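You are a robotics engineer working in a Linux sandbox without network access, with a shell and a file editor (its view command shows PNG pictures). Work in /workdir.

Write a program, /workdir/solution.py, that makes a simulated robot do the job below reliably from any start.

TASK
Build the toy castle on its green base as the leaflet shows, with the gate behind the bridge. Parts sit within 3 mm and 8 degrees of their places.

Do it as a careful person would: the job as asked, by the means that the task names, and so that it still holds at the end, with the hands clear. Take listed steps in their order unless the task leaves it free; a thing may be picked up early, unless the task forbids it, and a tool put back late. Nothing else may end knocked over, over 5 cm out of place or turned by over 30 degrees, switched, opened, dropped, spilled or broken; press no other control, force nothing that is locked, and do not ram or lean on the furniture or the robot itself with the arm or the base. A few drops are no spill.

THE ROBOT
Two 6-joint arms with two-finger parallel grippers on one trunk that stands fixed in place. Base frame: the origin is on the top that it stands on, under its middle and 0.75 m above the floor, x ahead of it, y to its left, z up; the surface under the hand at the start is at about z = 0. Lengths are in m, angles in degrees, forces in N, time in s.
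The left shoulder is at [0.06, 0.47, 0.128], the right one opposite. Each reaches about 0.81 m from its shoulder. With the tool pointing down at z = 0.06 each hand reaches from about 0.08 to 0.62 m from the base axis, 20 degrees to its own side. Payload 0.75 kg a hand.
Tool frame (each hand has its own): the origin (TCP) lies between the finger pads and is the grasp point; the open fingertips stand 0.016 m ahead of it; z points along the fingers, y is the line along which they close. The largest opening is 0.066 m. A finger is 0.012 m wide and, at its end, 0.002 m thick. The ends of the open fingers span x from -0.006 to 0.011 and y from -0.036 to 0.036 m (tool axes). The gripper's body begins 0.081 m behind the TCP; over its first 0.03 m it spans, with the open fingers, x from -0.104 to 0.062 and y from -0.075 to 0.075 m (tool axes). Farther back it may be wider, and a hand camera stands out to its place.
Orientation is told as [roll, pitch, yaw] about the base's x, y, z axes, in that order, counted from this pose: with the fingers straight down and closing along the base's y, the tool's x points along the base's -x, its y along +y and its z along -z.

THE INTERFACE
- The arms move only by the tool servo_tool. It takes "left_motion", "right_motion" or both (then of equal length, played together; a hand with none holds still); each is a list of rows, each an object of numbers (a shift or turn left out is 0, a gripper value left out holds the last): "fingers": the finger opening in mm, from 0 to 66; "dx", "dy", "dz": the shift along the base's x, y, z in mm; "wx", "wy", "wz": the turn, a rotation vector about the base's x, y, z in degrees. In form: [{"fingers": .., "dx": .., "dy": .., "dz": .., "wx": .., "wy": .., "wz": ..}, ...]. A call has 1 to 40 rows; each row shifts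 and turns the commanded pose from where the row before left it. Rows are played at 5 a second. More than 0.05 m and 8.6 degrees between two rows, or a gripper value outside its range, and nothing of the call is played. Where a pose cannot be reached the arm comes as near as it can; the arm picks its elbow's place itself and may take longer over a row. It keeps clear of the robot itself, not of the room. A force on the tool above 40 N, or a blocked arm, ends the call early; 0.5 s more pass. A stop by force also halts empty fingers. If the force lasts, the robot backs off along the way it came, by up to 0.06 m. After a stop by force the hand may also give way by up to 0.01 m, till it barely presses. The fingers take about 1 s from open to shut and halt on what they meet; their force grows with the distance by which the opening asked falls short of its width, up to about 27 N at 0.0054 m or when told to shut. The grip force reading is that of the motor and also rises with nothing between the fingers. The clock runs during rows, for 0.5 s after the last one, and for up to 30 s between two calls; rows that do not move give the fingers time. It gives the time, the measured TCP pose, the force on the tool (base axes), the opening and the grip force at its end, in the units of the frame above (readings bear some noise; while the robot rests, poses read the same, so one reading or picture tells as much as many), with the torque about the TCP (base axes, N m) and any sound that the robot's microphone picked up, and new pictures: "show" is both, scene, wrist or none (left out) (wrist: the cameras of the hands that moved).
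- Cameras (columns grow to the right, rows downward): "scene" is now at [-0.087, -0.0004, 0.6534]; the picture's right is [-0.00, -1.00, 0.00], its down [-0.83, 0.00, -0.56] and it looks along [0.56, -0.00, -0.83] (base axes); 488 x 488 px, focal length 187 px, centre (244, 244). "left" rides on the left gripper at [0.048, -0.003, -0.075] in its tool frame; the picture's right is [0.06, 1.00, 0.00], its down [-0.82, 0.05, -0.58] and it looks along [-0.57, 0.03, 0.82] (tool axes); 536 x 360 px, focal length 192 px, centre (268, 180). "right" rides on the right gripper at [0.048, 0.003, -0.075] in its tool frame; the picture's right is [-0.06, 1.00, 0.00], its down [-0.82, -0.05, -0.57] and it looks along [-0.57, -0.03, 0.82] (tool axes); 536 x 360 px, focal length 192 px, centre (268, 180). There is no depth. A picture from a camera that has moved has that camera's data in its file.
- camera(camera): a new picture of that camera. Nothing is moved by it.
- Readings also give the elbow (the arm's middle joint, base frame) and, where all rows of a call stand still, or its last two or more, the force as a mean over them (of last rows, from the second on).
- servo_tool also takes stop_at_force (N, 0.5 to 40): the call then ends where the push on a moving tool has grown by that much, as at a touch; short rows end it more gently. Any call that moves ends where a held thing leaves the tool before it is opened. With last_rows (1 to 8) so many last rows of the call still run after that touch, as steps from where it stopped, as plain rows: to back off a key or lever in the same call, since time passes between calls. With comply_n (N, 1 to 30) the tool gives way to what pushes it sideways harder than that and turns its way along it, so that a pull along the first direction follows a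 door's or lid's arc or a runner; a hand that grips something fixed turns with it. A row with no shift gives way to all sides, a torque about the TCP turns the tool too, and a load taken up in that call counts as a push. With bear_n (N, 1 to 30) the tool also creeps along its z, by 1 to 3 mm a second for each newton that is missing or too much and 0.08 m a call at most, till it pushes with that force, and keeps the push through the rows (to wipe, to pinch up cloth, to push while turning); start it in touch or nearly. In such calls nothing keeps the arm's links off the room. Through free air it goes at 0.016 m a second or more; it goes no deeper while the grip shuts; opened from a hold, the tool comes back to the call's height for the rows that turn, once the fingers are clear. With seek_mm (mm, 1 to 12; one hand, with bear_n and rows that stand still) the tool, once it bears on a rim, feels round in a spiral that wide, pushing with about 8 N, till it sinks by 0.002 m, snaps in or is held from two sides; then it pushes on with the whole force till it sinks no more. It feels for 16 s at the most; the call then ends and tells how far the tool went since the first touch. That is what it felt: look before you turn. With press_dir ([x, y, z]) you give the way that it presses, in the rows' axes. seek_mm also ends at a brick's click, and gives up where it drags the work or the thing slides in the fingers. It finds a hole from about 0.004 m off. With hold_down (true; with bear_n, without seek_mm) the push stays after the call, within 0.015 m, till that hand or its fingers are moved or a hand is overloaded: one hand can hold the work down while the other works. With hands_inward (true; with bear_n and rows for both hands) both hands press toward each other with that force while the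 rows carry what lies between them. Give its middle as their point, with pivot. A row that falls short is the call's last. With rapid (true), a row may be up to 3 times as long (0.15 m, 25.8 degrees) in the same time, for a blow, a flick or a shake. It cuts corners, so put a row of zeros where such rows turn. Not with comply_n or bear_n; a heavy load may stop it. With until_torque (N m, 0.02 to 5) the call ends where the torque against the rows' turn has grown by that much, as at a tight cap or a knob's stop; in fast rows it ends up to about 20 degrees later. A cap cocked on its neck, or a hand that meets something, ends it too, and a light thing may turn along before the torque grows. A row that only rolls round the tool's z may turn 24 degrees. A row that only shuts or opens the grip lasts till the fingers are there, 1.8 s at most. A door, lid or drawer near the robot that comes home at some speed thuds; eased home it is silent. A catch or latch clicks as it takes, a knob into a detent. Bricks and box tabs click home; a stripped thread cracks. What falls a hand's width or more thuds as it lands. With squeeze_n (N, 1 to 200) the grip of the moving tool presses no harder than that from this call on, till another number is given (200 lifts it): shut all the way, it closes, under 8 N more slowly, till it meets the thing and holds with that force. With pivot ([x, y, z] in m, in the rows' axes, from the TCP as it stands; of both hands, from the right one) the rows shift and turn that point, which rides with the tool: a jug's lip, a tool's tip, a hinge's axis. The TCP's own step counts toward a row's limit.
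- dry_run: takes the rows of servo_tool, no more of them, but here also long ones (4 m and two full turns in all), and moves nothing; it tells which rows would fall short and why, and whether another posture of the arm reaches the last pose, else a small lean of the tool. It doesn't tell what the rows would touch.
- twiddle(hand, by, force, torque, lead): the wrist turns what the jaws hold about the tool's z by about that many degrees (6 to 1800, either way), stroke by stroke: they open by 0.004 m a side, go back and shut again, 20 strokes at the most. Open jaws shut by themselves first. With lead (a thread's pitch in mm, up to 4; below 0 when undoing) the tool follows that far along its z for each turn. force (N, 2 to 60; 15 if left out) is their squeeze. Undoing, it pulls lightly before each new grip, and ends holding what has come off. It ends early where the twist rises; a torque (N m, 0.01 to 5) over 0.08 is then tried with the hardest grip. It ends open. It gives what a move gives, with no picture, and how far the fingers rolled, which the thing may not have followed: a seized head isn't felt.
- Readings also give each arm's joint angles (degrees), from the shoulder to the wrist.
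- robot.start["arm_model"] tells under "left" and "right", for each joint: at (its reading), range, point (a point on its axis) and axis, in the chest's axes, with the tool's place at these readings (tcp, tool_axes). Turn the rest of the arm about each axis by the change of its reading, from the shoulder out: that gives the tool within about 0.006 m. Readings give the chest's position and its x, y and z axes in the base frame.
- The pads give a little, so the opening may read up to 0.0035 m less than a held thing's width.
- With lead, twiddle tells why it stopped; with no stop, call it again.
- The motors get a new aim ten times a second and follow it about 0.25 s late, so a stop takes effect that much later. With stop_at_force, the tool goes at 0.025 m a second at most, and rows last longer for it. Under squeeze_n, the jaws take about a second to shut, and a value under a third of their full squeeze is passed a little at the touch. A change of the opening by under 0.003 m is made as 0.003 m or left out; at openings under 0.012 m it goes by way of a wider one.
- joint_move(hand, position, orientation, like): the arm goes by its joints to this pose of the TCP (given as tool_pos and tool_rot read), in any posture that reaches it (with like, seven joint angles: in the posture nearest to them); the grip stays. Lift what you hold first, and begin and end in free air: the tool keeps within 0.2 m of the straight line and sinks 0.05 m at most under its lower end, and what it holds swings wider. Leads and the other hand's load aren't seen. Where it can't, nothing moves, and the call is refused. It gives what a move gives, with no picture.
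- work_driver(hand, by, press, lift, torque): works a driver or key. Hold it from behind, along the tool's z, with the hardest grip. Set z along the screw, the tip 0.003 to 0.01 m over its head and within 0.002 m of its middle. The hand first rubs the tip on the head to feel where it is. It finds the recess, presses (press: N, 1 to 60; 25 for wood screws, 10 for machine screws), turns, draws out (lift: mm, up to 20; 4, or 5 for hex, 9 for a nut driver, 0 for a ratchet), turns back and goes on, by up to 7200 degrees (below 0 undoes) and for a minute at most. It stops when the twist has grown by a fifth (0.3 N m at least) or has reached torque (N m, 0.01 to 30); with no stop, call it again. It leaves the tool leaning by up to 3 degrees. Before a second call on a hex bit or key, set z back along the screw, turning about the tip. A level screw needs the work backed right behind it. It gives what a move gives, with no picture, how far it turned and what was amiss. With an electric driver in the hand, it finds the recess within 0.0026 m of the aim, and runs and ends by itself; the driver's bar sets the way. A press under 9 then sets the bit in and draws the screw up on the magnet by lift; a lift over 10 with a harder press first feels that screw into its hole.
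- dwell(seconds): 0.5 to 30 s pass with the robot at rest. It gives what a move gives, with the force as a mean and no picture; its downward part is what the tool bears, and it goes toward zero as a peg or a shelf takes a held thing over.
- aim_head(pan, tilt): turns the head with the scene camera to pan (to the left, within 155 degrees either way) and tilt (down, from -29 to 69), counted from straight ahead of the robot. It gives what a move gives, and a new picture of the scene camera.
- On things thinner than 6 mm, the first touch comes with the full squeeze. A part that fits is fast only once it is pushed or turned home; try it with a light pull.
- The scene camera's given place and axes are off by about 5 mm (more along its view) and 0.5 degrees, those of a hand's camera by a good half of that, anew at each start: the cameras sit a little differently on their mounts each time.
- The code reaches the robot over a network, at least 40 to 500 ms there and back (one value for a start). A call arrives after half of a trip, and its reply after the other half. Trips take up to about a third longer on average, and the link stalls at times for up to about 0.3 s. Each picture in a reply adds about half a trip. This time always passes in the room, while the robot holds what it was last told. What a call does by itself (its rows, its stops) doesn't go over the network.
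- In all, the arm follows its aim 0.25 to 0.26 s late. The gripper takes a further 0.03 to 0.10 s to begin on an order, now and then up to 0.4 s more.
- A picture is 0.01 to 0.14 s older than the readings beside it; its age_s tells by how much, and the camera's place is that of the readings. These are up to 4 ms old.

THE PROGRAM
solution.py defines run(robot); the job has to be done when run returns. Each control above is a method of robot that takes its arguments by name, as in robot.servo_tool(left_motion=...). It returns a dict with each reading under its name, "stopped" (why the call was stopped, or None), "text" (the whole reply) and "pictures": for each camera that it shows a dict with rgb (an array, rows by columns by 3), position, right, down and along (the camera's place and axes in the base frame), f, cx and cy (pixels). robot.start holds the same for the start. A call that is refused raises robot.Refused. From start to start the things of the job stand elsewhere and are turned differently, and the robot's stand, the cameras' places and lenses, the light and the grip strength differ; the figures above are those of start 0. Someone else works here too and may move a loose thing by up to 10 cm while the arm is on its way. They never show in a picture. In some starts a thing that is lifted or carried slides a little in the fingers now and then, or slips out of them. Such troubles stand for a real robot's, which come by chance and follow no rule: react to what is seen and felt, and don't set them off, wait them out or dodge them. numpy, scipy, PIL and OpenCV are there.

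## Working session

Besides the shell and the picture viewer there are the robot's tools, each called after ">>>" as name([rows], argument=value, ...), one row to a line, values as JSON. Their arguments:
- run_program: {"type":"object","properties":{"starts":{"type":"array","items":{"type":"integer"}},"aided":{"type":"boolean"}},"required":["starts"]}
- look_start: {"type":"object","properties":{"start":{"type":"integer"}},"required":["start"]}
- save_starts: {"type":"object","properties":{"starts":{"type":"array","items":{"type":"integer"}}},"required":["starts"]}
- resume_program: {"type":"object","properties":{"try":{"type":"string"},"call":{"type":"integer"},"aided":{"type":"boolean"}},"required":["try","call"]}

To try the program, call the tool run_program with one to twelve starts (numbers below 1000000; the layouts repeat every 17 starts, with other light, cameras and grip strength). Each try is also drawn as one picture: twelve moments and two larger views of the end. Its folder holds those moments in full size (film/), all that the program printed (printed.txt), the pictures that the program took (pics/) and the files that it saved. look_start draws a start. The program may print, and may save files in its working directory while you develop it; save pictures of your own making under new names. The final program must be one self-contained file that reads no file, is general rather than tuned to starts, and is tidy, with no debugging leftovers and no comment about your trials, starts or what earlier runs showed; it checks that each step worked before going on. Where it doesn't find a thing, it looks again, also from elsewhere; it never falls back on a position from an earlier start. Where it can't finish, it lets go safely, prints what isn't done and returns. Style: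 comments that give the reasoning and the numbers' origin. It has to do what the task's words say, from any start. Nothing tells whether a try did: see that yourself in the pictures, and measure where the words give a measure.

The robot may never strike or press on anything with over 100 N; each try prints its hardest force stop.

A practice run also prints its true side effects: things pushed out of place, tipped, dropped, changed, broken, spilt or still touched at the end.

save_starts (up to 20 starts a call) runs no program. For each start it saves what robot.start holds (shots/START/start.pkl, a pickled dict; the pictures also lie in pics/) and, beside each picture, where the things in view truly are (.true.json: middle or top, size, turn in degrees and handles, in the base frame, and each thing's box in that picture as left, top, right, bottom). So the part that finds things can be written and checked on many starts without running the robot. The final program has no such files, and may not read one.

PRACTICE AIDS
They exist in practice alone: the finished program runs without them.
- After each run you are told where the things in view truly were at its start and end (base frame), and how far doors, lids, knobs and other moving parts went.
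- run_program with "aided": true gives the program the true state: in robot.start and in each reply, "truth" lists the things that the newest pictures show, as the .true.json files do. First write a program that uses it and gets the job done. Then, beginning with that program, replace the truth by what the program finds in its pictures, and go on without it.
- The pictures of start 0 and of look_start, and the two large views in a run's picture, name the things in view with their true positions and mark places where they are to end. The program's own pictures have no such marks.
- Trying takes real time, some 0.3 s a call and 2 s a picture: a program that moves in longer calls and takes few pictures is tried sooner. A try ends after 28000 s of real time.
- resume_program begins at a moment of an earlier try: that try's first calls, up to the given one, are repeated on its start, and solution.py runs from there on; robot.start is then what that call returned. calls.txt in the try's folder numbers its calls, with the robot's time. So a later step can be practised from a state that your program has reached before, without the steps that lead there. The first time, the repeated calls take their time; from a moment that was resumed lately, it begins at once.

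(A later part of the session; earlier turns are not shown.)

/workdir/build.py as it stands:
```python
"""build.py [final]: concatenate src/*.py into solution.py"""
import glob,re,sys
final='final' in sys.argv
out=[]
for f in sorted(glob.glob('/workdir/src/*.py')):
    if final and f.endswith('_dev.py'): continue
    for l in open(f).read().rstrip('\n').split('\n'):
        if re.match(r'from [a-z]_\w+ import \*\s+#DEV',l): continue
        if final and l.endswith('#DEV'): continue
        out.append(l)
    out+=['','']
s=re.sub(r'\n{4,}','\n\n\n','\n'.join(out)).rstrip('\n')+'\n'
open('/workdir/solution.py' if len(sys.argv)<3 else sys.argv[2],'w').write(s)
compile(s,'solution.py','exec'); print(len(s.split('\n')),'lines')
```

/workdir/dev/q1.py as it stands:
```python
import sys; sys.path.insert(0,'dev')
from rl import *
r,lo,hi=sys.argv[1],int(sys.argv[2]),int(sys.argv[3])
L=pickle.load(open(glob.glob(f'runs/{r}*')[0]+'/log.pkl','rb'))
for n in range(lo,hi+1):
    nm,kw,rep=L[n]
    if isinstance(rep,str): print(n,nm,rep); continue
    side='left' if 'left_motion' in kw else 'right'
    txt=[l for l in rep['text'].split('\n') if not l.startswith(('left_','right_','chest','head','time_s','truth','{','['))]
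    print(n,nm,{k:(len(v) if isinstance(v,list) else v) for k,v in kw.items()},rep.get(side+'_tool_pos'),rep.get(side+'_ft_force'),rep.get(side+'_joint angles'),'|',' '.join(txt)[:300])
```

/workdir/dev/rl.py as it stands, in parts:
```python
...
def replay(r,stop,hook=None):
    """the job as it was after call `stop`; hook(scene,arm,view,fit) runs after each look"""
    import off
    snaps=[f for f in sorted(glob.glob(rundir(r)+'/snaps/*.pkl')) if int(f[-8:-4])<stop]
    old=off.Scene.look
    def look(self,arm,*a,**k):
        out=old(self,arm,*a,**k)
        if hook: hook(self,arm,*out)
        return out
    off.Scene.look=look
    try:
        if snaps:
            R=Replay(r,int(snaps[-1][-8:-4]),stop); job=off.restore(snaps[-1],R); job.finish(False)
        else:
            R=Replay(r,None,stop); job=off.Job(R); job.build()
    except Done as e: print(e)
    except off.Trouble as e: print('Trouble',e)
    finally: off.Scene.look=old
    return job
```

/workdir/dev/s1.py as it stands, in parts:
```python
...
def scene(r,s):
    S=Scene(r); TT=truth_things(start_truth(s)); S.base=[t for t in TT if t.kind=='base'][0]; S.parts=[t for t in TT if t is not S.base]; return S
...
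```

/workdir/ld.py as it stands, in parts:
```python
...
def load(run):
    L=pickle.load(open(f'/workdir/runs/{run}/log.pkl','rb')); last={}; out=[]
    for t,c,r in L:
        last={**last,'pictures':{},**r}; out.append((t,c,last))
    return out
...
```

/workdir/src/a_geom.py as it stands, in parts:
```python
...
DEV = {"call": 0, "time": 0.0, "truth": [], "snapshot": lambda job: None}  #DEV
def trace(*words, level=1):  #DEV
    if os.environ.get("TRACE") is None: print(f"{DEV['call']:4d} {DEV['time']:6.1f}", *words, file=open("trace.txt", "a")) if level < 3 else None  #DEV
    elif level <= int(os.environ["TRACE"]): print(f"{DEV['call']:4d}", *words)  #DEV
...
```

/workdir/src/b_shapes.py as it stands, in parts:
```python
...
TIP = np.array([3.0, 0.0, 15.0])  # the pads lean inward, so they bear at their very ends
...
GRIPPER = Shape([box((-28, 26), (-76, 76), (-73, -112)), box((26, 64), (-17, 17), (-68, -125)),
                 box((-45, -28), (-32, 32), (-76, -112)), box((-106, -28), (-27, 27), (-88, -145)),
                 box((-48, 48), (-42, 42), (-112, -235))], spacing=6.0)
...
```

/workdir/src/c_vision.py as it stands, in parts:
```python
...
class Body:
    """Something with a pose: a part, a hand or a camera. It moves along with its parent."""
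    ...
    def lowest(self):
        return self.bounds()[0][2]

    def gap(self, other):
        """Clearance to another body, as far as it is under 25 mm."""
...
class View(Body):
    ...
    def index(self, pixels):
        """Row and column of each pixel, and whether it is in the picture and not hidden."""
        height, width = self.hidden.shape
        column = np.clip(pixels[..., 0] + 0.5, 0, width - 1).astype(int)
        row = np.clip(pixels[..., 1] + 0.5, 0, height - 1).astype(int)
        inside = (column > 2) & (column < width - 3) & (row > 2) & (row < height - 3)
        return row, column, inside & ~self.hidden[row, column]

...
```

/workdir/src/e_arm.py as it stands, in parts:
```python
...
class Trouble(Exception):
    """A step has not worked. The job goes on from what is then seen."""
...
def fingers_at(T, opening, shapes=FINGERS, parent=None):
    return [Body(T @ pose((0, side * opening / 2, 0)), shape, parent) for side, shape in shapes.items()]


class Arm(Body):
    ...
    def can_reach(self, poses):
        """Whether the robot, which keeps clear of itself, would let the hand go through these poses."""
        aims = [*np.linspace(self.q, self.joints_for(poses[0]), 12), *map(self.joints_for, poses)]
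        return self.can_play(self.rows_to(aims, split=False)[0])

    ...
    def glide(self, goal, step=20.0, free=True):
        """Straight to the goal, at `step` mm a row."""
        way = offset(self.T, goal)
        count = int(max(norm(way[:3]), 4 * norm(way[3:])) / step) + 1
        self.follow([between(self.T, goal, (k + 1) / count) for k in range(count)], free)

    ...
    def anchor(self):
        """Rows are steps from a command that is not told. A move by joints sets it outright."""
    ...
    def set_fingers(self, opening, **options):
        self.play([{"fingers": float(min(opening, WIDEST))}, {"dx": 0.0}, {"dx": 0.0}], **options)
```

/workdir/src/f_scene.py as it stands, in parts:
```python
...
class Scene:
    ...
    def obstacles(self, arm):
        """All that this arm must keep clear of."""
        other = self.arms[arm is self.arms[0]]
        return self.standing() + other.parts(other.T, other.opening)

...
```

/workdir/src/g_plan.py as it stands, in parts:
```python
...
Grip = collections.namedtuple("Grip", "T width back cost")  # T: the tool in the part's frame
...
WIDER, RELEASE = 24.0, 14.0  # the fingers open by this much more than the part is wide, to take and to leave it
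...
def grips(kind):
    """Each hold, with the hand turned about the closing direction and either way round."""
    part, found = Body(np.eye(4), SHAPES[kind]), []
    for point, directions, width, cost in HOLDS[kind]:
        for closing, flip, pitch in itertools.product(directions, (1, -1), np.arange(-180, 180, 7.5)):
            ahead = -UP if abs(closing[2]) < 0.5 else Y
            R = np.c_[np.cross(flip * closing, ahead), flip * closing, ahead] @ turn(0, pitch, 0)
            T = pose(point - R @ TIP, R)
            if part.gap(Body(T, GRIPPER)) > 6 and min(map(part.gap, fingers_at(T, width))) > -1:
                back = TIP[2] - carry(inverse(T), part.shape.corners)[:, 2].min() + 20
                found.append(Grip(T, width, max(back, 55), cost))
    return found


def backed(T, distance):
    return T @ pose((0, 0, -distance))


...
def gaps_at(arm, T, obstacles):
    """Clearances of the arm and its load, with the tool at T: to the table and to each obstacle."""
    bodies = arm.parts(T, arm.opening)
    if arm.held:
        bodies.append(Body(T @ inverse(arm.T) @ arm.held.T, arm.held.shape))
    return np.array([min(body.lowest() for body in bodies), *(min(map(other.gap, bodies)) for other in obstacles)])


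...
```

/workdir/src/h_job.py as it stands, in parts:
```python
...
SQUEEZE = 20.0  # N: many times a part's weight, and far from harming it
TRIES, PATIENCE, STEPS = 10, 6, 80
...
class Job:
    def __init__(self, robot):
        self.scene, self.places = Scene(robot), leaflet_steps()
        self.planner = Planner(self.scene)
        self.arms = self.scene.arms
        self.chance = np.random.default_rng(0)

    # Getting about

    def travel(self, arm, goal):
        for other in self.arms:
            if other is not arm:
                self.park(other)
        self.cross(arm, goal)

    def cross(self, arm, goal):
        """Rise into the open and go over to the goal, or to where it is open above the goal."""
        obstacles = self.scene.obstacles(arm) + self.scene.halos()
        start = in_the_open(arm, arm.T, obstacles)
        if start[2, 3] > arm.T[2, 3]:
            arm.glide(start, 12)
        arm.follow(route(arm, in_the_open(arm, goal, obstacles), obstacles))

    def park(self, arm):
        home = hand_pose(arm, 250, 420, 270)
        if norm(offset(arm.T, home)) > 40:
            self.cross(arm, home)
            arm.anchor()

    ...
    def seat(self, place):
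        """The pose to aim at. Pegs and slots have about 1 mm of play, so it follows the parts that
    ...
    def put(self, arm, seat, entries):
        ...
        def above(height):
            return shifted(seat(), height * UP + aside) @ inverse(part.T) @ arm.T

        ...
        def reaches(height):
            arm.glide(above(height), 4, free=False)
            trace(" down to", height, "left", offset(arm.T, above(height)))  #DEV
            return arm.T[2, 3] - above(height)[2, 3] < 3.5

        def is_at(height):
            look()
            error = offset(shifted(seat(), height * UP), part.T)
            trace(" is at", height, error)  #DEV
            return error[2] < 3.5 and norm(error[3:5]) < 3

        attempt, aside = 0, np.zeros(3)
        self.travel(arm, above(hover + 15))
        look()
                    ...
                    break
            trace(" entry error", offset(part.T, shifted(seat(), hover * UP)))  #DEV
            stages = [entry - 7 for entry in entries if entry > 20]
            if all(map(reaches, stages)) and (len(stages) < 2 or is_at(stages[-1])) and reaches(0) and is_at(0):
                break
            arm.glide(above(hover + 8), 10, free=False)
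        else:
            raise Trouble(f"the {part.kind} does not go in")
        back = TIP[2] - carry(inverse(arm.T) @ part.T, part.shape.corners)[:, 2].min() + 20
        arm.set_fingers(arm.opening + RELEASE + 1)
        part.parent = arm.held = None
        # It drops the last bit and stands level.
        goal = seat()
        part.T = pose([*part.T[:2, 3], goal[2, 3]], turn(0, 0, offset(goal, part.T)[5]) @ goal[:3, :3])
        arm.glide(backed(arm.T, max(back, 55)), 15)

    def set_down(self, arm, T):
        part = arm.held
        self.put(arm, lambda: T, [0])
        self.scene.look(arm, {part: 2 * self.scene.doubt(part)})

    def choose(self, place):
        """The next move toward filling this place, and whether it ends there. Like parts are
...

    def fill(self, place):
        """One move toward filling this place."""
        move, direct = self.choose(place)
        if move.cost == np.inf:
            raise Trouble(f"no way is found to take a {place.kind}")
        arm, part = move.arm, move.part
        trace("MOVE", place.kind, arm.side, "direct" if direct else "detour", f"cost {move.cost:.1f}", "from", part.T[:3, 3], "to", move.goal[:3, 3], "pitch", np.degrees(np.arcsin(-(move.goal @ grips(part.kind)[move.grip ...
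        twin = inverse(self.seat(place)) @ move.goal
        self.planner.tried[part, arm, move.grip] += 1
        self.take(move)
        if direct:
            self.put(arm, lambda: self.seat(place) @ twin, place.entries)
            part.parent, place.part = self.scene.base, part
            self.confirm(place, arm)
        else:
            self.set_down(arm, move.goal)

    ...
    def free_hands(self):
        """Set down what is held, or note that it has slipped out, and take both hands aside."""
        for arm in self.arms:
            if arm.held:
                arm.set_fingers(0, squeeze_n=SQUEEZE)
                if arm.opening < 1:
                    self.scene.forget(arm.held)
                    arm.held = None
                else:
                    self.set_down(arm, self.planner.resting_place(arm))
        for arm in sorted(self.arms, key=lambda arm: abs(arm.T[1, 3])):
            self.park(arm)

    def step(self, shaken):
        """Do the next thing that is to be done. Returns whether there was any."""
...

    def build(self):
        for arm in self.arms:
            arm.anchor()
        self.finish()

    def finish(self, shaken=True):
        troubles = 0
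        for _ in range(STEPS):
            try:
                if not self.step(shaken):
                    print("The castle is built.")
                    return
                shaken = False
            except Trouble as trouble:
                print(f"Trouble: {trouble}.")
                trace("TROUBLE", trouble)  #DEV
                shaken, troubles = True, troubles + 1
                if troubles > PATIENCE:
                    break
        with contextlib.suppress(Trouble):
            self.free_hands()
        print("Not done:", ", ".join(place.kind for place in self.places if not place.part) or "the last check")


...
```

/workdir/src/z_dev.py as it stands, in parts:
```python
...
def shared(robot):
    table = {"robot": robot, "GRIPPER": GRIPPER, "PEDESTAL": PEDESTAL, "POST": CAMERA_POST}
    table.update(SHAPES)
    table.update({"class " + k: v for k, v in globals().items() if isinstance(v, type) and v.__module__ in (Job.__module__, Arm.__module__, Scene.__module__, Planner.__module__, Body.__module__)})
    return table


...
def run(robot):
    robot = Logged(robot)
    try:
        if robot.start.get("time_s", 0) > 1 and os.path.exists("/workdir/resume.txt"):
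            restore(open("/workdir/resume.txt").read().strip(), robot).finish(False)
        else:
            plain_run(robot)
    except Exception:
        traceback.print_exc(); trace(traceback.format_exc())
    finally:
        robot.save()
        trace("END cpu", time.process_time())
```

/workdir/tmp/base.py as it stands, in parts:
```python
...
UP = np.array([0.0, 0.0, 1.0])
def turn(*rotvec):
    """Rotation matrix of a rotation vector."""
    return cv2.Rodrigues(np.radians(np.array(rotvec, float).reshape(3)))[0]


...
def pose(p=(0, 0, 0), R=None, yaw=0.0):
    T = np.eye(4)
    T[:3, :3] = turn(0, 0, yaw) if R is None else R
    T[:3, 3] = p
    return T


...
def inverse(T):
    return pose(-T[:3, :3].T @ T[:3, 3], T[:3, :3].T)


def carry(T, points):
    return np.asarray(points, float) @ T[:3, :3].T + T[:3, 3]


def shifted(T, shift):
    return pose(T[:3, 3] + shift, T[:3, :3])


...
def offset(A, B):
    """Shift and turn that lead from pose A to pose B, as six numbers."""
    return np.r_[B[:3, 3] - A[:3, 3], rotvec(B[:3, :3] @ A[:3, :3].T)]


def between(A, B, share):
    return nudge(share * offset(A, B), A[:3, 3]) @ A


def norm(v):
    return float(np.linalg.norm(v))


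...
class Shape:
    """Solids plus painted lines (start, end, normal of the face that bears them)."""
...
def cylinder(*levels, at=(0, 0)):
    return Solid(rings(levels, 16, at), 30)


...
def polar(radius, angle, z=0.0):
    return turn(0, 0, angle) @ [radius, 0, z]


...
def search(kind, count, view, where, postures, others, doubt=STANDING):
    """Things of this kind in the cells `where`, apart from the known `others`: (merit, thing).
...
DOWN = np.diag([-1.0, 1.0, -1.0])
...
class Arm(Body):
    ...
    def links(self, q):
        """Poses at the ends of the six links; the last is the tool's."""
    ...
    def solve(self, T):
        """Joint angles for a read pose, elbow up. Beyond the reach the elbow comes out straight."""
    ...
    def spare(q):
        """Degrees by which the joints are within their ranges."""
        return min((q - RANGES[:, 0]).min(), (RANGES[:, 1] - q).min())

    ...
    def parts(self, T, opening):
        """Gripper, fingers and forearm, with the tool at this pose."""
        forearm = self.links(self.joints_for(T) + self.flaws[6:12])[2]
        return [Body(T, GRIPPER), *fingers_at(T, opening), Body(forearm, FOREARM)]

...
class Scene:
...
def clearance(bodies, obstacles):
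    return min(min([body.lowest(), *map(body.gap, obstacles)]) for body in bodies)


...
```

```bash
cd /workdir && python - <<'E'
def sub(f,a,b,n=1):
    s=open(f).read(); assert s.count(a)>=1,(f,a); open(f,'w').write(s.replace(a,b) if n==0 else s.replace(a,b,n))
sub('src/h_job.py','''        move, direct = self.choose(place)
        if move.cost == np.inf:
            raise Trouble(f"no way is found to take a {place.kind}")
        arm, part = move.arm, move.part
''','''        for _ in range(TRIES):
            move, direct = self.choose(place)
            if move.cost == np.inf or self.is_allowed(move):
                break
            trace("  barred", move.arm.side, move.grip)  #DEV
            self.planner.tried[move.part, move.arm, move.grip] += 10
        if move.cost == np.inf:
            raise Trouble(f"no way is found to take a {place.kind}")
        arm, part = move.arm, move.part
''')
sub('src/h_job.py','''    def fill(self, place):
''','''    def is_allowed(self, move):
        """Ask the robot about both ends of a move before a part is touched."""
        self.make_way(move.arm)
        grip = grips(move.part.kind)[move.grip]
        tools = move.part.T @ grip.T, move.goal @ grip.T
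        return all(move.arm.can_reach([shifted(T, 30 * UP), shifted(T, -2 * UP), backed(T, grip.back)]) for T in tools)

    def fill(self, place):
''')
sub('src/h_job.py','''    def travel(self, arm, goal):
        for other in self.arms:
            if other is not arm:
                self.park(other)
        self.cross(arm, goal)
''','''    def make_way(self, arm):
        self.park(self.arms[arm is self.arms[0]])

    def travel(self, arm, goal):
        self.make_way(arm)
        self.cross(arm, goal)
''')
sub('src/h_job.py','''            return arm.T[2, 3] - above(height)[2, 3] < 3.5
''','''            return arm.T[2, 3] - above(height)[2, 3] < slack
''')
sub('src/h_job.py','''            return error[2] < 3.5 and norm(error[3:5]) < 3

        attempt, aside = 0, np.zeros(3)
''','''            return error[2] < slack and norm(error[3:5]) < slack

        # A part that has found its peg or slot sinks by 8 mm or more; on the table nothing can catch.
        attempt, aside, slack = 0, np.zeros(3), 3.5 if entries[0] else 7
''')
sub('src/h_job.py','''    def build(self):
        for arm in self.arms:
            arm.anchor()
        self.finish()

    def finish(self, shaken=True):
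        troubles = 0
        for _ in range(STEPS):
            try:
                if not self.step(shaken):
                    print("The castle is built.")
                    return
                shaken = False
            except Trouble as trouble:
                print(f"Trouble: {trouble}.")
                trace("TROUBLE", trouble)  #DEV
                shaken, troubles = True, troubles + 1
                if troubles > PATIENCE:
                    break
        with contextlib.suppress(Trouble):
            self.free_hands()
        print("Not done:", ", ".join(place.kind for place in self.places if not place.part) or "the last check")
''','''    def give_up(self):
        """Leave nothing in the hands. If there is no better way, a part goes down where it is."""
        with contextlib.suppress(*self.mishaps):
            self.free_hands()
        for arm in self.arms:
            if arm.held:
                drops = np.arange(0, arm.held.lowest(), 3)
                clear = [gaps_at(arm, shifted(arm.T, -drop * UP), self.scene.obstacles(arm)).min() > 2 for drop in drops]
                with contextlib.suppress(*self.mishaps):
                    arm.glide(shifted(arm.T, -3 * (clear + [False]).index(False) * UP), 6, free=False)
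                with contextlib.suppress(*self.mishaps):
                    self.let_go(arm)
                    self.park(arm)
        print("Not done:", ", ".join(place.kind for place in self.places if not place.part) or "the last check")

    def build(self, shaken=True):
        troubles = collections.Counter()  # by the number of parts that are in place
        for _ in range(STEPS):
            try:
                if not self.step(shaken):
                    print("The castle is built.")
                    return
                shaken = False
            except self.mishaps as trouble:
                print(f"Trouble: {trouble}.")
                trace("TROUBLE", trouble)  #DEV
                shaken = True
                troubles[sum(bool(place.part) for place in self.places)] += 1
                if max(troubles.values()) > PATIENCE:
                    break
        self.give_up()
''')
sub('src/h_job.py','''        back = TIP[2] - carry(inverse(arm.T) @ part.T, part.shape.corners)[:, 2].min() + 20
        arm.set_fingers(arm.opening + RELEASE + 1)
        part.parent = arm.held = None
        # It drops the last bit and stands level.
        goal = seat()
        part.T = pose([*part.T[:2, 3], goal[2, 3]], turn(0, 0, offset(goal, part.T)[5]) @ goal[:3, :3])
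        arm.glide(backed(arm.T, max(back, 55)), 15)
''','''        # It drops the last bit and stands level.
        goal = seat()
        self.let_go(arm, pose([*part.T[:2, 3], goal[2, 3]], turn(0, 0, offset(goal, part.T)[5]) @ goal[:3, :3]))

    def let_go(self, arm, T):
        """Open the fingers, which leaves the part at this pose, and draw them back past it."""
        part = arm.held
        arm.set_fingers(arm.opening + RELEASE + 1)
        part.T, part.parent, arm.held = T, None, None
        arm.glide(backed(arm.T, way_back(part, arm.T)), 15)
''')
sub('src/h_job.py','self.let_go(arm)\n','self.let_go(arm, arm.held.T)\n')
sub('src/h_job.py','''        self.chance = np.random.default_rng(0)
''','''        self.chance = np.random.default_rng(0)
        self.mishaps = (Trouble, robot.Refused)
''')
sub('src/h_job.py','''        for arm in self.arms:
            if arm.held:
                arm.set_fingers(0, squeeze_n=SQUEEZE)
''','''        for arm in self.arms:
            arm.anchor()
            if arm.held:
                arm.set_fingers(0, squeeze_n=SQUEEZE)
''')
sub('src/g_plan.py','''                back = TIP[2] - carry(inverse(T), part.shape.corners)[:, 2].min() + 20
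                found.append(Grip(T, width, max(back, 55), cost))
    return found
''','''                found.append(Grip(T, width, way_back(part, T), cost))
    return found


def way_back(part, T):
    """How far the tool must go back from this pose for its fingertips to be well clear of the part."""
    return max(55, TIP[2] + 20 - carry(inverse(T) @ part.T, part.shape.corners)[:, 2].min())
''')
sub('src/z_dev.py','.finish(False)','.build(False)')
sub('src/z_dev.py','table = {"robot": robot,','table = {"robot": robot, "Refused": robot.Refused,')
sub('dev/rl.py','job.finish(False)','job.build(False)')
E
python build.py; rm -f resume.txt
```

```text
1930 lines
```

>>> run_program(starts=[1,2,3,4], aided=true)

```text
start 1: the program ran to its end; ended at 1574 s after 373 calls; force stops 0; side effects: none; picture: runs/012_start1/film.png
truly, at the start (base frame, m): castle base middle [0.333, 0.0, 0.013], turned -90.0 degrees; grey tower middle [0.194, 0.204, 0.035], turned -106.0 degrees; cream turret middle [0.348, 0.205, 0.035], turned -110.0 degrees; brown roof middle [0.31, -0.217, 0.05], turned -66.0 degrees; grey tower middle [0.215, 0.3, 0.035], turned 36.0 degrees; cream turret middle [0.346, 0.325, 0.035], turned -92.0 degrees; brown roof middle [0.323, -0.332, 0.05], turned -60.0 degrees; grey tower middle [0.26, 0.408, 0.035], turned 176.0 degrees; cream turret middle [0.467, 0.43, 0.035], turned -111.0 degrees; brown roof middle [0.448, -0.309, 0.05], turned -72.0 degrees; beige gate middle [0.218, -0.185, 0.029], turned -76.0 degrees; grey battlement middle [0.157, -0.271, 0.029], turned -72.0 degrees; grey battlement middle [0.205, -0.428, 0.029], turned -74.0 degrees; white keep middle [0.433, 0.207, 0.07], turned -87.0 degrees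; red flag middle [0.45, 0.271, 0.035], turned -70.0 degrees; brown bridge middle [0.409, -0.213, 0.009], turned -110.0 degrees
truly, at the end (base frame, m): castle base middle [0.333, 0.0, 0.013], turned -90.0 degrees; grey tower middle [0.293, 0.071, 0.047], turned -90.0 degrees; cream turret middle [0.348, 0.205, 0.035], turned -110.0 degrees; brown roof middle [0.31, -0.217, 0.05], turned -66.0 degrees; grey tower middle [0.414, 0.001, 0.047], turned 150.0 degrees; cream turret middle [0.346, 0.325, 0.035], turned -92.0 degrees; brown roof middle [0.323, -0.332, 0.05], turned -60.0 degrees; grey tower middle [0.293, -0.071, 0.047], turned 28.0 degrees; cream turret middle [0.467, 0.43, 0.035], turned -111.0 degrees; brown roof middle [0.448, -0.309, 0.05], turned -72.0 degrees; beige gate middle [0.292, 0.001, 0.041], turned -90.0 degrees; grey battlement middle [0.355, -0.037, 0.041], turned -149.0 degrees; grey battlement middle [0.205, -0.428, 0.029], turned -74.0 degrees; white keep middle [0.433, 0.207, 0.07], turned -87.0 degrees; red flag middle [0.45, 0.271, 0.035], turned -70.0 degrees; brown bridge middle [0.409, -0.213, 0.009], turned -110.0 degrees
Trouble: the right arm would meet the robot.
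Trouble: the right arm would meet the robot.
Trouble: the right arm would meet the robot.
Trouble: the right arm would meet the robot.
Trouble: the right arm would meet the robot.
Trouble: the right arm would meet the robot.
Trouble: the right arm would meet the robot.
Not done: battlement, keep, bridge, turret, turret, turret, flag, roof, roof, roof

start 2: the program ran to its end; ended at 1183 s after 677 calls; force stops 0; side effects: none; picture: runs/012_start2/film.png
truly, at the start (base frame, m): castle base middle [0.369, 0.008, 0.013], turned -89.0 degrees; grey tower middle [0.154, 0.164, 0.035], turned -77.0 degrees; cream turret middle [0.311, 0.209, 0.035], turned -64.0 degrees; brown roof middle [0.319, -0.222, 0.05], turned -69.0 degrees; grey tower middle [0.166, 0.317, 0.035], turned 11.0 degrees; cream turret middle [0.294, 0.299, 0.035], turned -94.0 degrees; brown roof middle [0.323, -0.332, 0.05], turned -60.0 degrees; grey tower middle [0.249, 0.43, 0.035], turned 162.0 degrees; cream turret middle [0.369, 0.416, 0.035], turned -83.0 degrees; brown roof middle [0.418, -0.48, 0.05], turned -87.0 degrees; beige gate middle [0.116, -0.039, 0.029], turned -68.0 degrees; grey battlement middle [0.215, -0.291, 0.029], turned -58.0 degrees; grey battlement middle [0.135, -0.301, 0.029], turned -99.0 degrees; white keep middle [0.459, 0.208, 0.07], turned -87.0 degrees; brown bridge middle [0.422, -0.208, 0.009], turned -113.0 degrees; leaflet middle [0.621, 0.011, 0.133], turned -90.0 degrees
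truly, at the end (base frame, m): castle base middle [0.369, 0.009, 0.013], turned -89.0 degrees; grey tower middle [0.327, 0.078, 0.047], turned -90.0 degrees; cream turret middle [0.454, 0.011, 0.109], turned 151.0 degrees; brown roof middle [0.326, 0.081, 0.169], turned -118.0 degrees; cream turret middle [0.329, -0.066, 0.109], turned -149.0 degrees; brown roof middle [0.329, -0.066, 0.169], turned -119.0 degrees; grey tower middle [0.33, -0.063, 0.047], turned 31.0 degrees; cream turret middle [0.325, 0.081, 0.109], turned -30.0 degrees; brown roof middle [0.454, 0.012, 0.169], turned -59.0 degrees; beige gate middle [0.326, 0.009, 0.041], turned -89.0 degrees; grey battlement middle [0.391, -0.027, 0.041], turned 31.0 degrees; grey battlement middle [0.39, 0.045, 0.041], turned -29.0 degrees; white keep middle [0.369, 0.009, 0.082], turned -149.0 degrees; red flag middle [0.369, 0.0, 0.175], turned -89.0 degrees; brown bridge middle [0.29, 0.008, 0.021], turned -89.0 degrees
The castle is built.

start 3: the program ran to its end; ended at 1459 s after 374 calls; force stops 0; side effects: none; picture: runs/012_start3/film.png
truly, at the start (base frame, m): castle base middle [0.321, 0.009, 0.013], turned -93.0 degrees; grey tower middle [0.12, 0.095, 0.035], turned -56.0 degrees; cream turret middle [0.244, 0.23, 0.035], turned -64.0 degrees; brown roof middle [0.316, -0.211, 0.05], turned -60.0 degrees; grey tower middle [0.138, 0.308, 0.035], turned 34.0 degrees; cream turret middle [0.337, 0.263, 0.035], turned -89.0 degrees; brown roof middle [0.307, -0.332, 0.05], turned -64.0 degrees; grey tower middle [0.25, 0.373, 0.035], turned 127.0 degrees; cream turret middle [0.378, 0.391, 0.035], turned -103.0 degrees; brown roof middle [0.427, -0.467, 0.05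], turned -76.0 degrees; beige gate middle [0.144, -0.103, 0.029], turned -66.0 degrees; grey battlement middle [0.146, -0.233, 0.029], turned -96.0 degrees; grey battlement middle [0.2, -0.432, 0.029], turned -67.0 degrees; white keep middle [0.427, 0.209, 0.07], turned -85.0 degrees; red flag middle [0.496, 0.203, 0.035], turned -77.0 degrees; brown bridge middle [0.429, -0.197, 0.009], turned -92.0 degrees
truly, at the end (base frame, m): castle base middle [0.321, 0.009, 0.013], turned -93.0 degrees; grey tower middle [0.402, 0.005, 0.047], turned 147.0 degrees; cream turret middle [0.244, 0.23, 0.035], turned -64.0 degrees; brown roof middle [0.316, -0.211, 0.05], turned -60.0 degrees; grey tower middle [0.284, 0.082, 0.047], turned -93.0 degrees; cream turret middle [0.337, 0.263, 0.035], turned -89.0 degrees; brown roof middle [0.307, -0.332, 0.05], turned -64.0 degrees; grey tower middle [0.276, -0.059, 0.047], turned 26.0 degrees; cream turret middle [0.378, 0.391, 0.035], turned -103.0 degrees; brown roof middle [0.427, -0.467, 0.05], turned -76.0 degrees; beige gate middle [0.279, 0.013, 0.041], turned -94.0 degrees; grey battlement middle [0.339, -0.029, 0.041], turned -153.0 degrees; grey battlement middle [0.2, -0.432, 0.029], turned -67.0 degrees; white keep middle [0.427, 0.209, 0.07], turned -85.0 degrees; red flag middle [0.496, 0.203, 0.035], turned -77.0 degrees; brown bridge middle [0.429, -0.197, 0.009], turned -92.0 degrees
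Trouble: the right arm has fallen short.
Trouble: the right arm would meet the robot.
Trouble: the right arm would meet the robot.
Trouble: the right arm would meet the robot.
Trouble: the right arm has fallen short.
Trouble: the right arm has fallen short.
Trouble: the right arm has fallen short.
Not done: battlement, keep, bridge, turret, turret, turret, flag, roof, roof, roof

start 4: the program ran to its end; ended at 960 s after 572 calls; force stops 0; side effects: none; picture: runs/012_start4/film.png
truly, at the start (base frame, m): castle base middle [0.31, 0.01, 0.013], turned -92.0 degrees; grey tower middle [0.23, 0.221, 0.035], turned -73.0 degrees; cream turret middle [0.354, 0.227, 0.035], turned -88.0 degrees; brown roof middle [0.343, -0.21, 0.05], turned -58.0 degrees; grey tower middle [0.144, 0.295, 0.035], turned 0.0 degrees; cream turret middle [0.36, 0.328, 0.035], turned -97.0 degrees; brown roof middle [0.317, -0.33, 0.05], turned -69.0 degrees; grey tower middle [0.231, 0.386, 0.035], turned 117.0 degrees; cream turret middle [0.327, 0.427, 0.035], turned -109.0 degrees; brown roof middle [0.459, -0.423, 0.05], turned -89.0 degrees; beige gate middle [0.152, -0.104, 0.029], turned -93.0 degrees; grey battlement middle [0.21, -0.244, 0.029], turned -84.0 degrees; grey battlement middle [0.114, -0.302, 0.029], turned -70.0 degrees; white keep middle [0.479, 0.21, 0.07], turned -102.0 degrees; red flag middle [0.433, 0.316, 0.035], turned -98.0 degrees; brown bridge middle [0.475, -0.191, 0.009], turned -91.0 degrees
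truly, at the end (base frame, m): castle base middle [0.31, 0.01, 0.013], turned -92.0 degrees; grey tower middle [0.272, 0.082, 0.047], turned -92.0 degrees; cream turret middle [0.265, -0.062, 0.109], turned -151.0 degrees; brown roof middle [0.265, -0.062, 0.169], turned -122.0 degrees; grey tower middle [0.391, 0.008, 0.047], turned 148.0 degrees; cream turret middle [0.395, 0.008, 0.109], turned 88.0 degrees; brown roof middle [0.27, 0.085, 0.169], turned 58.0 degrees; grey tower middle [0.268, -0.059, 0.047], turned 29.0 degrees; cream turret middle [0.27, 0.085, 0.109], turned 88.0 degrees; brown roof middle [0.395, 0.007, 0.169], turned -122.0 degrees; beige gate middle [0.267, 0.012, 0.041], turned -93.0 degrees; grey battlement middle [0.331, -0.026, 0.041], turned -152.0 degrees; grey battlement middle [0.333, 0.046, 0.041], turned -32.0 degrees; white keep middle [0.31, 0.01, 0.082], turned -152.0 degrees; red flag middle [0.31, 0.001, 0.175], turned -91.0 degrees; brown bridge middle [0.23, 0.014, 0.021], turned -92.0 degrees
The castle is built.
```

```bash
cd /workdir && grep -n "MOVE\|TROUBLE\|barred" runs/012_start1/trace.txt | cut -c1-160 | tail -n +6 | head -60;  grep -n "MOVE\|TROUBLE\|barred" runs/012_start3/trace.txt | cut -c1-160 | tail -n +6 | head -30; grep END runs/012*/trace.txt
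```

```text
158: 221  404.7   barred right 18
159: 222  404.7   barred right 17
160: 223  404.7   barred right 78
161: 224  404.7   barred right 65
162: 225  404.7   barred right 16
163: 226  404.7   barred right 79
164: 227  404.7   barred right 31
165: 228  404.7   barred right 18
166: 229  404.7   barred right 17
167: 230  404.7   barred right 78
168: 230  404.7 MOVE battlement right detour cost 31.8 from [ 212.68 -431.53   -0.  ] to [110. 140.   0.] pitch [-45.  -0.]
171: 236  583.8 TROUBLE the right arm would meet the robot
173: 243  593.7   barred right 16
174: 244  593.7   barred right 79
175: 245  593.7   barred right 31
176: 246  593.7   barred right 18
177: 247  593.7   barred right 17
178: 248  593.7   barred right 78
179: 249  593.7   barred right 16
180: 250  593.7   barred right 79
181: 251  593.7   barred right 31
182: 252  593.7   barred right 18
183: 252  593.7 MOVE battlement right detour cost 68.3 from [ 212.7  -431.39   -0.  ] to [130.  40.   0.] pitch [45. -0.]
186: 258  786.3 TROUBLE the right arm would meet the robot
188: 265  797.8   barred right 65
189: 266  797.8   barred right 65
190: 267  797.8   barred right 17
191: 268  797.8   barred right 65
192: 269  797.8   barred right 78
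193: 270  797.8   barred right 16
194: 271  797.8   barred right 79
195: 272  797.8   barred right 31
196: 273  797.8   barred right 18
197: 274  797.8   barred right 17
198: 274  797.8 MOVE battlement right detour cost 90.4 from [ 212.9  -431.19   -0.  ] to [130.  40.   0.] pitch [52.5 -0. ]
201: 280  999.7 TROUBLE the right arm would meet the robot
203: 287 1011.6   barred right 78
204: 288 1011.6   barred right 16
205: 289 1011.6   barred right 79
206: 290 1011.6   barred right 31
207: 291 1011.6   barred right 18
208: 292 1011.6   barred right 17
209: 293 1011.6   barred right 78
210: 294 1011.6   barred right 16
211: 295 1011.6   barred right 79
212: 296 1011.6   barred right 31
213: 296 1011.6 MOVE battlement right detour cost 119.3 from [ 212.84 -431.24   -0.01] to [ 210. -180.    0.] pitch [-52.5  -0. ]
217: 304 1197.8 TROUBLE the right arm would meet the robot
219: 313 1211.4   barred right 65
220: 314 1211.4   barred right 65
221: 315 1211.4   barred right 18
222: 316 1211.4   barred right 17
223: 317 1211.4   barred right 65
224: 318 1211.4   barred right 78
225: 319 1211.4   barred right 16
226: 320 1211.4   barred right 79
227: 321 1211.4   barred right 31
228: 322 1211.4   barred right 18
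229: 322 1211.4 MOVE battlement right detour cost 150.2 from [ 212.64 -430.91   -0.01] to [130.  40.   0.] pitch [45. -0.]
232: 328 1388.0 TROUBLE the right arm would meet the robot
155: 211  333.7   barred right 19
156: 213  333.7 MOVE battlement right detour cost 8.0 from [ 210.99 -439.58   -0.  ] to [ 130. -100.    0.] pitch [-30.  -0.]
159: 220  371.4 TROUBLE the right arm has fallen short
161: 229  380.9   barred right 18
162: 230  380.9   barred right 77
163: 231  380.9   barred right 76
164: 232  380.9   barred right 17
165: 233  380.9   barred right 78
166: 234  380.9   barred right 16
167: 235  380.9   barred right 79
168: 236  380.9   barred right 19
169: 237  380.9   barred right 18
170: 238  380.9   barred right 77
171: 238  380.9 MOVE battlement right detour cost 28.5 from [ 210.91 -439.45   -0.  ] to [150. 140.   0.] pitch [-37.5  -0. ]
174: 244  535.1 TROUBLE the right arm would meet the robot
176: 252  544.8   barred right 76
177: 253  544.8   barred right 17
178: 254  544.8   barred right 78
179: 255  544.8   barred right 16
180: 256  544.8   barred right 79
181: 257  544.8   barred right 19
182: 258  544.8   barred right 18
183: 259  544.8   barred right 76
184: 260  544.8   barred right 77
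185: 261  544.8   barred right 17
186: 261  544.8 MOVE battlement right detour cost 50.9 from [ 210.87 -439.46   -0.  ] to [110. 180.   0.] pitch [52.5 -0. ]
189: 267  718.3 TROUBLE the right arm would meet the robot
191: 275  730.0   barred right 78
192: 276  730.0   barred right 16
193: 277  730.0   barred right 79
runs/012_start1/trace.txt: 373 1574.0 END cpu 1003.454849422
runs/012_start2/trace.txt: 677 1183.0 END cpu 65.50515895
runs/012_start3/trace.txt: 374 1459.0 END cpu 989.219752395
runs/012_start4/trace.txt: 572  959.3 END cpu 50.313420221
```

```bash
cd /workdir && python dev/q1.py 012_start1 220 236 | cut -c1-330; python dev/q1.py 012_start3 211 221 | cut -c1-400
```

```text
220 camera {'camera': 'right'} None None None | taken
221 dry_run {'right_motion': 15} None None None | right hand would fall short: row 14 (row 14: the arm would meet the robot's body; short by 0.009 m and 0.0 degrees; another posture of the arm reaches the last pose)
222 dry_run {'right_motion': 15} None None None | right hand would fall short: row 14 (row 14: the arm would meet the robot's body; short by 0.015 m and 0.0 degrees; another posture of the arm reaches the last pose)
223 dry_run {'right_motion': 15} None None None | right hand would fall short: row 14 (row 14: the arm would meet the robot's body; short by 0.009 m and 0.0 degrees; another posture of the arm reaches the last pose)
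224 dry_run {'right_motion': 15} None None None | right hand would fall short: row 14 (row 14: the arm would meet the robot's body; short by 0.008 m and 0.0 degrees; another posture of the arm reaches the last pose)
225 dry_run {'right_motion': 15} None None None | right hand would fall short: row 14 (row 14: the arm would meet the robot's body; short by 0.027 m and 0.0 degrees; another posture of the arm reaches the last pose)
226 dry_run {'right_motion': 15} None None None | right hand would fall short: row 14 (row 14: the arm would meet the robot's body; short by 0.02 m and 0.0 degrees; another posture of the arm reaches the last pose)
227 dry_run {'right_motion': 15} None None None | right hand would fall short: row 14 (row 14: the arm would meet the robot's body; short by 0.012 m and 0.0 degrees; another posture of the arm reaches the last pose)
228 dry_run {'right_motion': 15} None None None | right hand would fall short: row 14 (row 14: the arm would meet the robot's body; short by 0.009 m and 0.0 degrees; another posture of the arm reaches the last pose)
229 dry_run {'right_motion': 15} None None None | right hand would fall short: row 14 (row 14: the arm would meet the robot's body; short by 0.015 m and 0.0 degrees; another posture of the arm reaches the last pose)
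230 dry_run {'right_motion': 15} None None None | right hand would fall short: row 14 (row 14: the arm would meet the robot's body; short by 0.009 m and 0.0 degrees; another posture of the arm reaches the last pose)
231 dry_run {'right_motion': 35} None None None | every row is in reach
232 servo_tool {'right_motion': 35} [0.2124, -0.4903, 0.0856] [0.9, 0.0, 0.1] [-37.5, -6.2, 0.0, 138.7, 22.7, 86.3, 23.8] | right joints allow a turn about the tool's z of: [150.0, -190.0]
233 servo_tool {'right_motion': 3} [0.2126, -0.49, 0.0853] [0.0, -0.6, 1.2] [-37.4, -6.2, 0.0, 138.7, 22.7, 86.2, 23.9] | right joints allow a turn about the tool's z of: [150.0, -190.0]
234 servo_tool {'right_motion': 4} [0.2119, -0.4886, 0.0846] [-1.4, 0.6, -0.7] [-37.2, -6.5, 0.0, 139.2, 22.8, 85.8, 24.0] | right joints allow a turn about the tool's z of: [150.0, -200.0]
235 camera {'camera': 'right'} None None None | taken
236 dry_run {'right_motion': 8} None None None | right hand would fall short: row 4, 5 (row 4: the arm would meet the robot's body; short by 0.007 m and 0.0 degrees; no clear posture reaches the last pose from here; it does with the tool turned by [-4.0, 10.0, 10.0] degrees about the base axes)
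211 dry_run {'right_motion': 15} None None None | right hand would fall short: row 14 (row 14: the arm would meet the robot's body; short by 0.009 m and 0.0 degrees; another posture of the arm reaches the last pose)
212 dry_run {'right_motion': 15} None None None | every row is in reach
213 dry_run {'right_motion': 15} None None None | every row is in reach
214 dry_run {'right_motion': 30} None None None | every row is in reach
215 servo_tool {'right_motion': 30} [0.2103, -0.4747, 0.1206] [0.0, -0.4, -0.1] [-24.5, -20.8, 0.0, 137.5, 16.9, 87.7, 35.9] | right joints allow a turn about the tool's z of: [140.0, -210.0]
216 servo_tool {'right_motion': 3} [0.2103, -0.4747, 0.1207] [-0.2, -0.2, 0.3] [-24.5, -20.8, 0.0, 137.5, 16.9, 87.7, 35.9] | right joints allow a turn about the tool's z of: [140.0, -210.0]
217 servo_tool {'right_motion': 5} [0.2095, -0.4731, 0.0916] [-0.8, -0.6, -0.5] [-24.3, -17.4, 0.0, 141.2, 17.4, 81.1, 33.4] | right joints allow a turn about the tool's z of: [140.0, -200.0]
218 camera {'camera': 'right'} None None None | taken
219 servo_tool {'right_motion': 7} [0.2013, -0.4477, 0.0509] [0.1, -0.3, 3.1] [-18.6, -14.5, 0.0, 148.5, 20.8, 69.7, 34.0] | right hand out of reach, approached as far as the arm can: row 4 (row 4: the arm would meet the robot's body; short by 0.009 m and 0.0 degrees) right joints allow a turn about the tool's z of: [10.0, 0.0]
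220 joint_move {'hand': 'right', 'position': 3, 'orientation': 3, 'like': 7} [0.2011, -0.4476, 0.0507] [0.6, -0.4, 0.3] [-18.6, -14.5, 0.0, 148.5, 20.8, 69.7, 34.0] | 
221 joint_move {'hand': 'left', 'position': 3, 'orientation': 3, 'like': 7} [0.2011, -0.4476, 0.0507] [0.3, 0.4, 1.0] [-18.6, -14.5, 0.0, 148.5, 20.8, 69.6, 34.0] | 
```

```bash
cd /workdir && cat > dev/q3.py <<'E'
import json,glob,numpy as np
for s in range(17):
    seen={}
    for f in glob.glob(f'shots/{s}/pics/*.true.json'):
        d=json.load(open(f)); d=d if isinstance(d,list) else d.get('things',d)
        for t in d:
            c=t.get('centre') or t.get('middle'); seen[(t['name'],round(c[0],3),round(c[1],3))]=t['yaw']
    out=[]
    for (n,x,y),yaw in seen.items():
        d=np.hypot(x*1000-60,abs(y)*1000-470)
        if d<200: out.append(f"{n.split()[1]} d{d:.0f} ({x*1000:.0f},{y*1000:.0f}) {yaw:.0f}")
    print(s,len(seen),out)
E
python dev/q3.py
```

```text
0 15 ['tower d194 (124,287) 155', 'battlement d178 (207,-370) -99']
1 16 ['battlement d151 (205,-428) -74']
2 16 ['tower d186 (166,317) 11', 'tower d193 (249,430) 162', 'battlement d185 (135,-301) -99']
3 16 ['tower d180 (138,308) 34', 'battlement d145 (200,-432) -67']
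4 16 ['tower d194 (144,295) 0', 'tower d191 (231,386) 117', 'battlement d176 (114,-302) -70']
5 16 []
6 16 ['battlement d169 (165,-337) -102']
7 16 ['battlement d181 (222,-390) -121']
8 16 ['tower d158 (216,447) 140', 'battlement d145 (202,-442) -105']
9 16 ['tower d193 (234,387) 151', 'battlement d140 (195,-433) -77']
10 16 ['tower d159 (210,416) 117', 'battlement d190 (199,-340) -84']
11 16 ['tower d194 (251,438) 147', 'battlement d162 (176,-357) -68']
12 16 ['tower d188 (130,295) 12', 'battlement d180 (233,-421) -58']
13 16 ['tower d184 (144,306) -5', 'tower d152 (208,435) 143', 'battlement d184 (119,-296) -73', 'battlement d171 (176,-345) -89']
14 16 ['tower d152 (139,340) 147', 'turret d187 (246,450) -86', 'battlement d145 (205,-458) -56']
15 16 ['tower d182 (160,318) 28', 'tower d172 (231,456) 152', 'battlement d183 (240,-437) -55']
16 16 ['tower d189 (169,315) 29', 'tower d190 (246,431) 147', 'battlement d143 (203,-461) -58']
```

```bash
cd /workdir && cat tmp/base.py > solution.py && cat >> solution.py <<'E'


def run(robot):
    import pickle
    scene = Scene(robot)
    for arm in scene.arms: arm.anchor()
    rng = np.random.default_rng(0); out = []
    for n in range(1200):
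        arm = scene.arms[1]
        while True:
            az = rng.uniform(-20, 90); z = rng.uniform(15, 110)
            R = turn(0, 0, rng.uniform(-180, 180)) @ turn(0, -rng.uniform(-45, 45), 0) @ turn(rng.uniform(-20, 20), 0, 0) @ DOWN
            A, B = [pose(arm.shoulder * [1, 1, 0] + polar(d, az, z), R) for d in (270, 70)]
            q = arm.solve(A)
            if arm.spare(q) > 3 and arm.spare(arm.solve(between(A, B, 0.6))) > 0 and abs(arm.solve(between(A, B, 0.6))[5] - q[5]) < 90 and clearance(arm.parts(A, 66), scene.fixtures) > 10: break
        Ts = [arm.links(arm.q + (q - arm.q) * k / 6)[-1] for k in range(1, 7)] + [B]
        rows, command = [], arm.command
        for T in Ts:
            step = offset(command, T); command = T
            rows.append(dict(zip(("dx", "dy", "dz", "wx", "wy", "wz"), step.tolist())))
        try: text = robot.dry_run(**{f"{arm.side}_motion": rows})["text"]
        except robot.Refused as e: text = "REF " + str(e)
        out.append((A, B, text))
    pickle.dump(out, open("probe.pkl", "wb"))
    raise SystemExit(1)
E
```

```text
(no output)
```

>>> run_program(starts=[1], aided=true)

```text
start 1: the program crashed; ended at 577 s after 1202 calls; force stops 0; side effects: none; picture: runs/013_start1/film.png
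truly, at the start (base frame, m): castle base middle [0.333, 0.0, 0.013], turned -90.0 degrees; grey tower middle [0.194, 0.204, 0.035], turned -106.0 degrees; cream turret middle [0.348, 0.205, 0.035], turned -110.0 degrees; brown roof middle [0.31, -0.217, 0.05], turned -66.0 degrees; grey tower middle [0.215, 0.3, 0.035], turned 36.0 degrees; cream turret middle [0.346, 0.325, 0.035], turned -92.0 degrees; brown roof middle [0.323, -0.332, 0.05], turned -60.0 degrees; grey tower middle [0.26, 0.408, 0.035], turned 176.0 degrees; cream turret middle [0.467, 0.43, 0.035], turned -111.0 degrees; brown roof middle [0.448, -0.309, 0.05], turned -72.0 degrees; beige gate middle [0.218, -0.185, 0.029], turned -76.0 degrees; grey battlement middle [0.157, -0.271, 0.029], turned -72.0 degrees; grey battlement middle [0.205, -0.428, 0.029], turned -74.0 degrees; white keep middle [0.433, 0.207, 0.07], turned -87.0 degrees; red flag middle [0.45, 0.271, 0.035], turned -70.0 degrees; brown bridge middle [0.409, -0.213, 0.009], turned -110.0 degrees
truly, at the end (base frame, m): castle base middle [0.333, 0.0, 0.013], turned -90.0 degrees; grey tower middle [0.194, 0.204, 0.035], turned -106.0 degrees; cream turret middle [0.348, 0.205, 0.035], turned -110.0 degrees; brown roof middle [0.31, -0.217, 0.05], turned -66.0 degrees; grey tower middle [0.215, 0.3, 0.035], turned 36.0 degrees; cream turret middle [0.346, 0.325, 0.035], turned -92.0 degrees; brown roof middle [0.323, -0.332, 0.05], turned -60.0 degrees; grey tower middle [0.26, 0.408, 0.035], turned 176.0 degrees; cream turret middle [0.467, 0.43, 0.035], turned -111.0 degrees; brown roof middle [0.448, -0.309, 0.05], turned -72.0 degrees; beige gate middle [0.218, -0.185, 0.029], turned -76.0 degrees; grey battlement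 middle [0.157, -0.271, 0.029], turned -72.0 degrees; grey battlement middle [0.205, -0.428, 0.029], turned -74.0 degrees; white keep middle [0.433, 0.207, 0.07], turned -87.0 degrees; red flag middle [0.45, 0.271, 0.035], turned -70.0 degrees; brown bridge middle [0.409, -0.213, 0.009], turned -110.0 degrees
```

```bash
cd /workdir && python build.py && cat > dev/q4.py <<'E'
import sys; sys.path.insert(0,'src')
from h_job import *
import pickle,re
from scipy.optimize import least_squares
out=pickle.load(open('runs/013_start1/probe.pkl','rb'))
print(collections.Counter(re.sub(r'[\d.]+','#',o[2]).split(';')[0] for o in out).most_common(8))
Ts=[]
for A,B,t in out:
    m=re.search(r"short: row 7 \(row 7: the arm would meet the robot's body; short by ([\d.]+) m",t)
    if m:
        T=between(A,B,1-float(m.group(1))*1000/200); T[:2,3]-=[60,-470]; Ts.append(T)
Ts=np.array(Ts); print(len(Ts)); pickle.dump(Ts,open('tmp/bound.pkl','wb'))
d=np.linalg.norm(Ts[:,:2,3],axis=1); print(np.percentile(d,[0,10,50,90,100]))
ped=Body(pose(),Shape([cylinder((0, 235), (22, 235)), cylinder((22, 150), (170, 150))], spacing=10.0))
g=np.array([min(ped.gap(b) for b in [Body(T,GRIPPER),*fingers_at(T,66)]) for T in Ts]); print(np.percentile(g,[0,5,25,50,75,95,100]))
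E
python dev/q4.py
```

```text
1930 lines
[("right hand would fall short: row # (row #: the arm would meet the robot's body", 1200)]
1200
[ 85. 121. 151. 184. 267.]
[-46.87 -29.07 -10.32   6.31  15.58  25.    25.  ]
```

```bash
cd /workdir && cat > dev/q5.py <<'E'
import sys; sys.path.insert(0,'src')
from h_job import *
import pickle,re
from scipy.optimize import least_squares
Ts=pickle.load(open('tmp/bound.pkl','rb'))
class A(Arm):
    def __init__(s): s.shoulder=np.array([0,0,128.])
a=A(); qs=np.array([a.solve(T) for T in Ts]); print(qs.min(0),qs.max(0))
def sd(p,w,q):
    # p: N,K,3 ; base = cylinder radius w0 up to w1 (rounded), upper arm capsule radius w2
    r=np.linalg.norm(p[...,:2],axis=-1)
    dz=p[...,2]-w[1]; dr=r-w[0]
    c=np.hypot(np.maximum(dz,0),np.maximum(dr,0))+np.minimum(np.maximum(dz,dr),0)
    dz=p[...,2]-w[4]; dr=r-w[3]
    c2=np.hypot(np.maximum(dz,0),np.maximum(dr,0))+np.minimum(np.maximum(dz,dr),0)
    u=np.c_[np.cos(np.radians(q[:,0]))*np.sin(np.radians(q[:,1])),np.sin(np.radians(q[:,0]))*np.sin(np.radians(q[:,1])),np.cos(np.radians(q[:,1]))]
    v=p-[0,0,128]; t=np.clip((v*u[:,None]).sum(-1),0,300)
    return np.stack([c,c2,np.linalg.norm(v-t[...,None]*u[:,None],axis=-1)-w[2]],-1)
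def gaps(x):
    w,s=x[:5],x[5:].reshape(-1,4)
    p=np.einsum('nij,kj->nki',Ts[:,:3,:3],s[:,:3])+Ts[:,None,:3,3]
    return sd(p,w,qs)-s[None,:,3,None]
def res(x): return gaps(x).min((1,2))
best=None
for seed in range(6):
    rng=np.random.default_rng(seed)
    s=np.array([(0,50,-90,25),(0,-50,-90,25),(-80,0,-110,25),(40,0,-90,25),(0,0,-150,40),(0,0,-200,40),(0,30,-40,15),(0,-30,-40,15),(0,0,0,15),(-40,0,-110,30),(0,40,-130,25),(0,-40,-130,25)],float)
    s=s+rng.normal(0,6*(seed>0),s.shape)
    x=np.r_[75,150,35,100,40,s.ravel()]
    r=least_squares(lambda y:np.r_[res(y),0.02*(y-x)],x,loss='soft_l1',f_scale=3,max_nfev=60)
    e=res(r.x); print(seed,np.percentile(np.abs(e),[50,75,90,98]).round(1))
    if best is None or r.cost<best.cost: best=r
x=best.x; print(x[:5]); g=gaps(x); k=g.reshape(len(g),-1).argmin(1)
for i,s in enumerate(x[5:].reshape(-1,4)): print(s.round(),[(k==3*i+j).sum() for j in range(3)])
E
python dev/q5.py
```

```text
[ -77.38  -71.75  122.44  -76.29   16.41 -170.79] [133.15  18.4  159.6   69.4   96.4  170.68]
0 [2.7 4.7 6.8 9.9]
1 [ 2.7  4.8  7.1 10.3]
2 [ 3.9  7.3 10.8 15.8]
3 [ 3.1  5.7  8.1 11. ]
4 [ 2.9  5.3  7.6 10.3]
5 [ 3.1  5.7  8.  11.3]
[155.   137.03  90.03 162.76 114.89]
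[ 19.  53. -46. -37.] [np.int64(28), np.int64(26), np.int64(3)]
[ -1. -34. -47. -21.] [np.int64(101), np.int64(69), np.int64(0)]
[-101.    8.  -76.  -52.] [np.int64(21), np.int64(0), np.int64(7)]
[ -0.  34. -30. -26.] [np.int64(74), np.int64(47), np.int64(0)]
[ -3.  -3. -97.  -2.] [np.int64(25), np.int64(0), np.int64(0)]
[ -8. -49. -96. -17.] [np.int64(23), np.int64(2), np.int64(4)]
[ -0.  30.  -1. -33.] [np.int64(141), np.int64(115), np.int64(0)]
[  3. -33.  -2. -34.] [np.int64(160), np.int64(158), np.int64(0)]
[  5.  -3.  25. -55.] [np.int64(47), np.int64(5), np.int64(0)]
[ -77.   -2. -127.  -14.] [np.int64(19), np.int64(8), np.int64(24)]
[-10.  46. -56. -27.] [np.int64(44), np.int64(21), np.int64(1)]
[ 30. -68. -90. -35.] [np.int64(15), np.int64(0), np.int64(12)]
```

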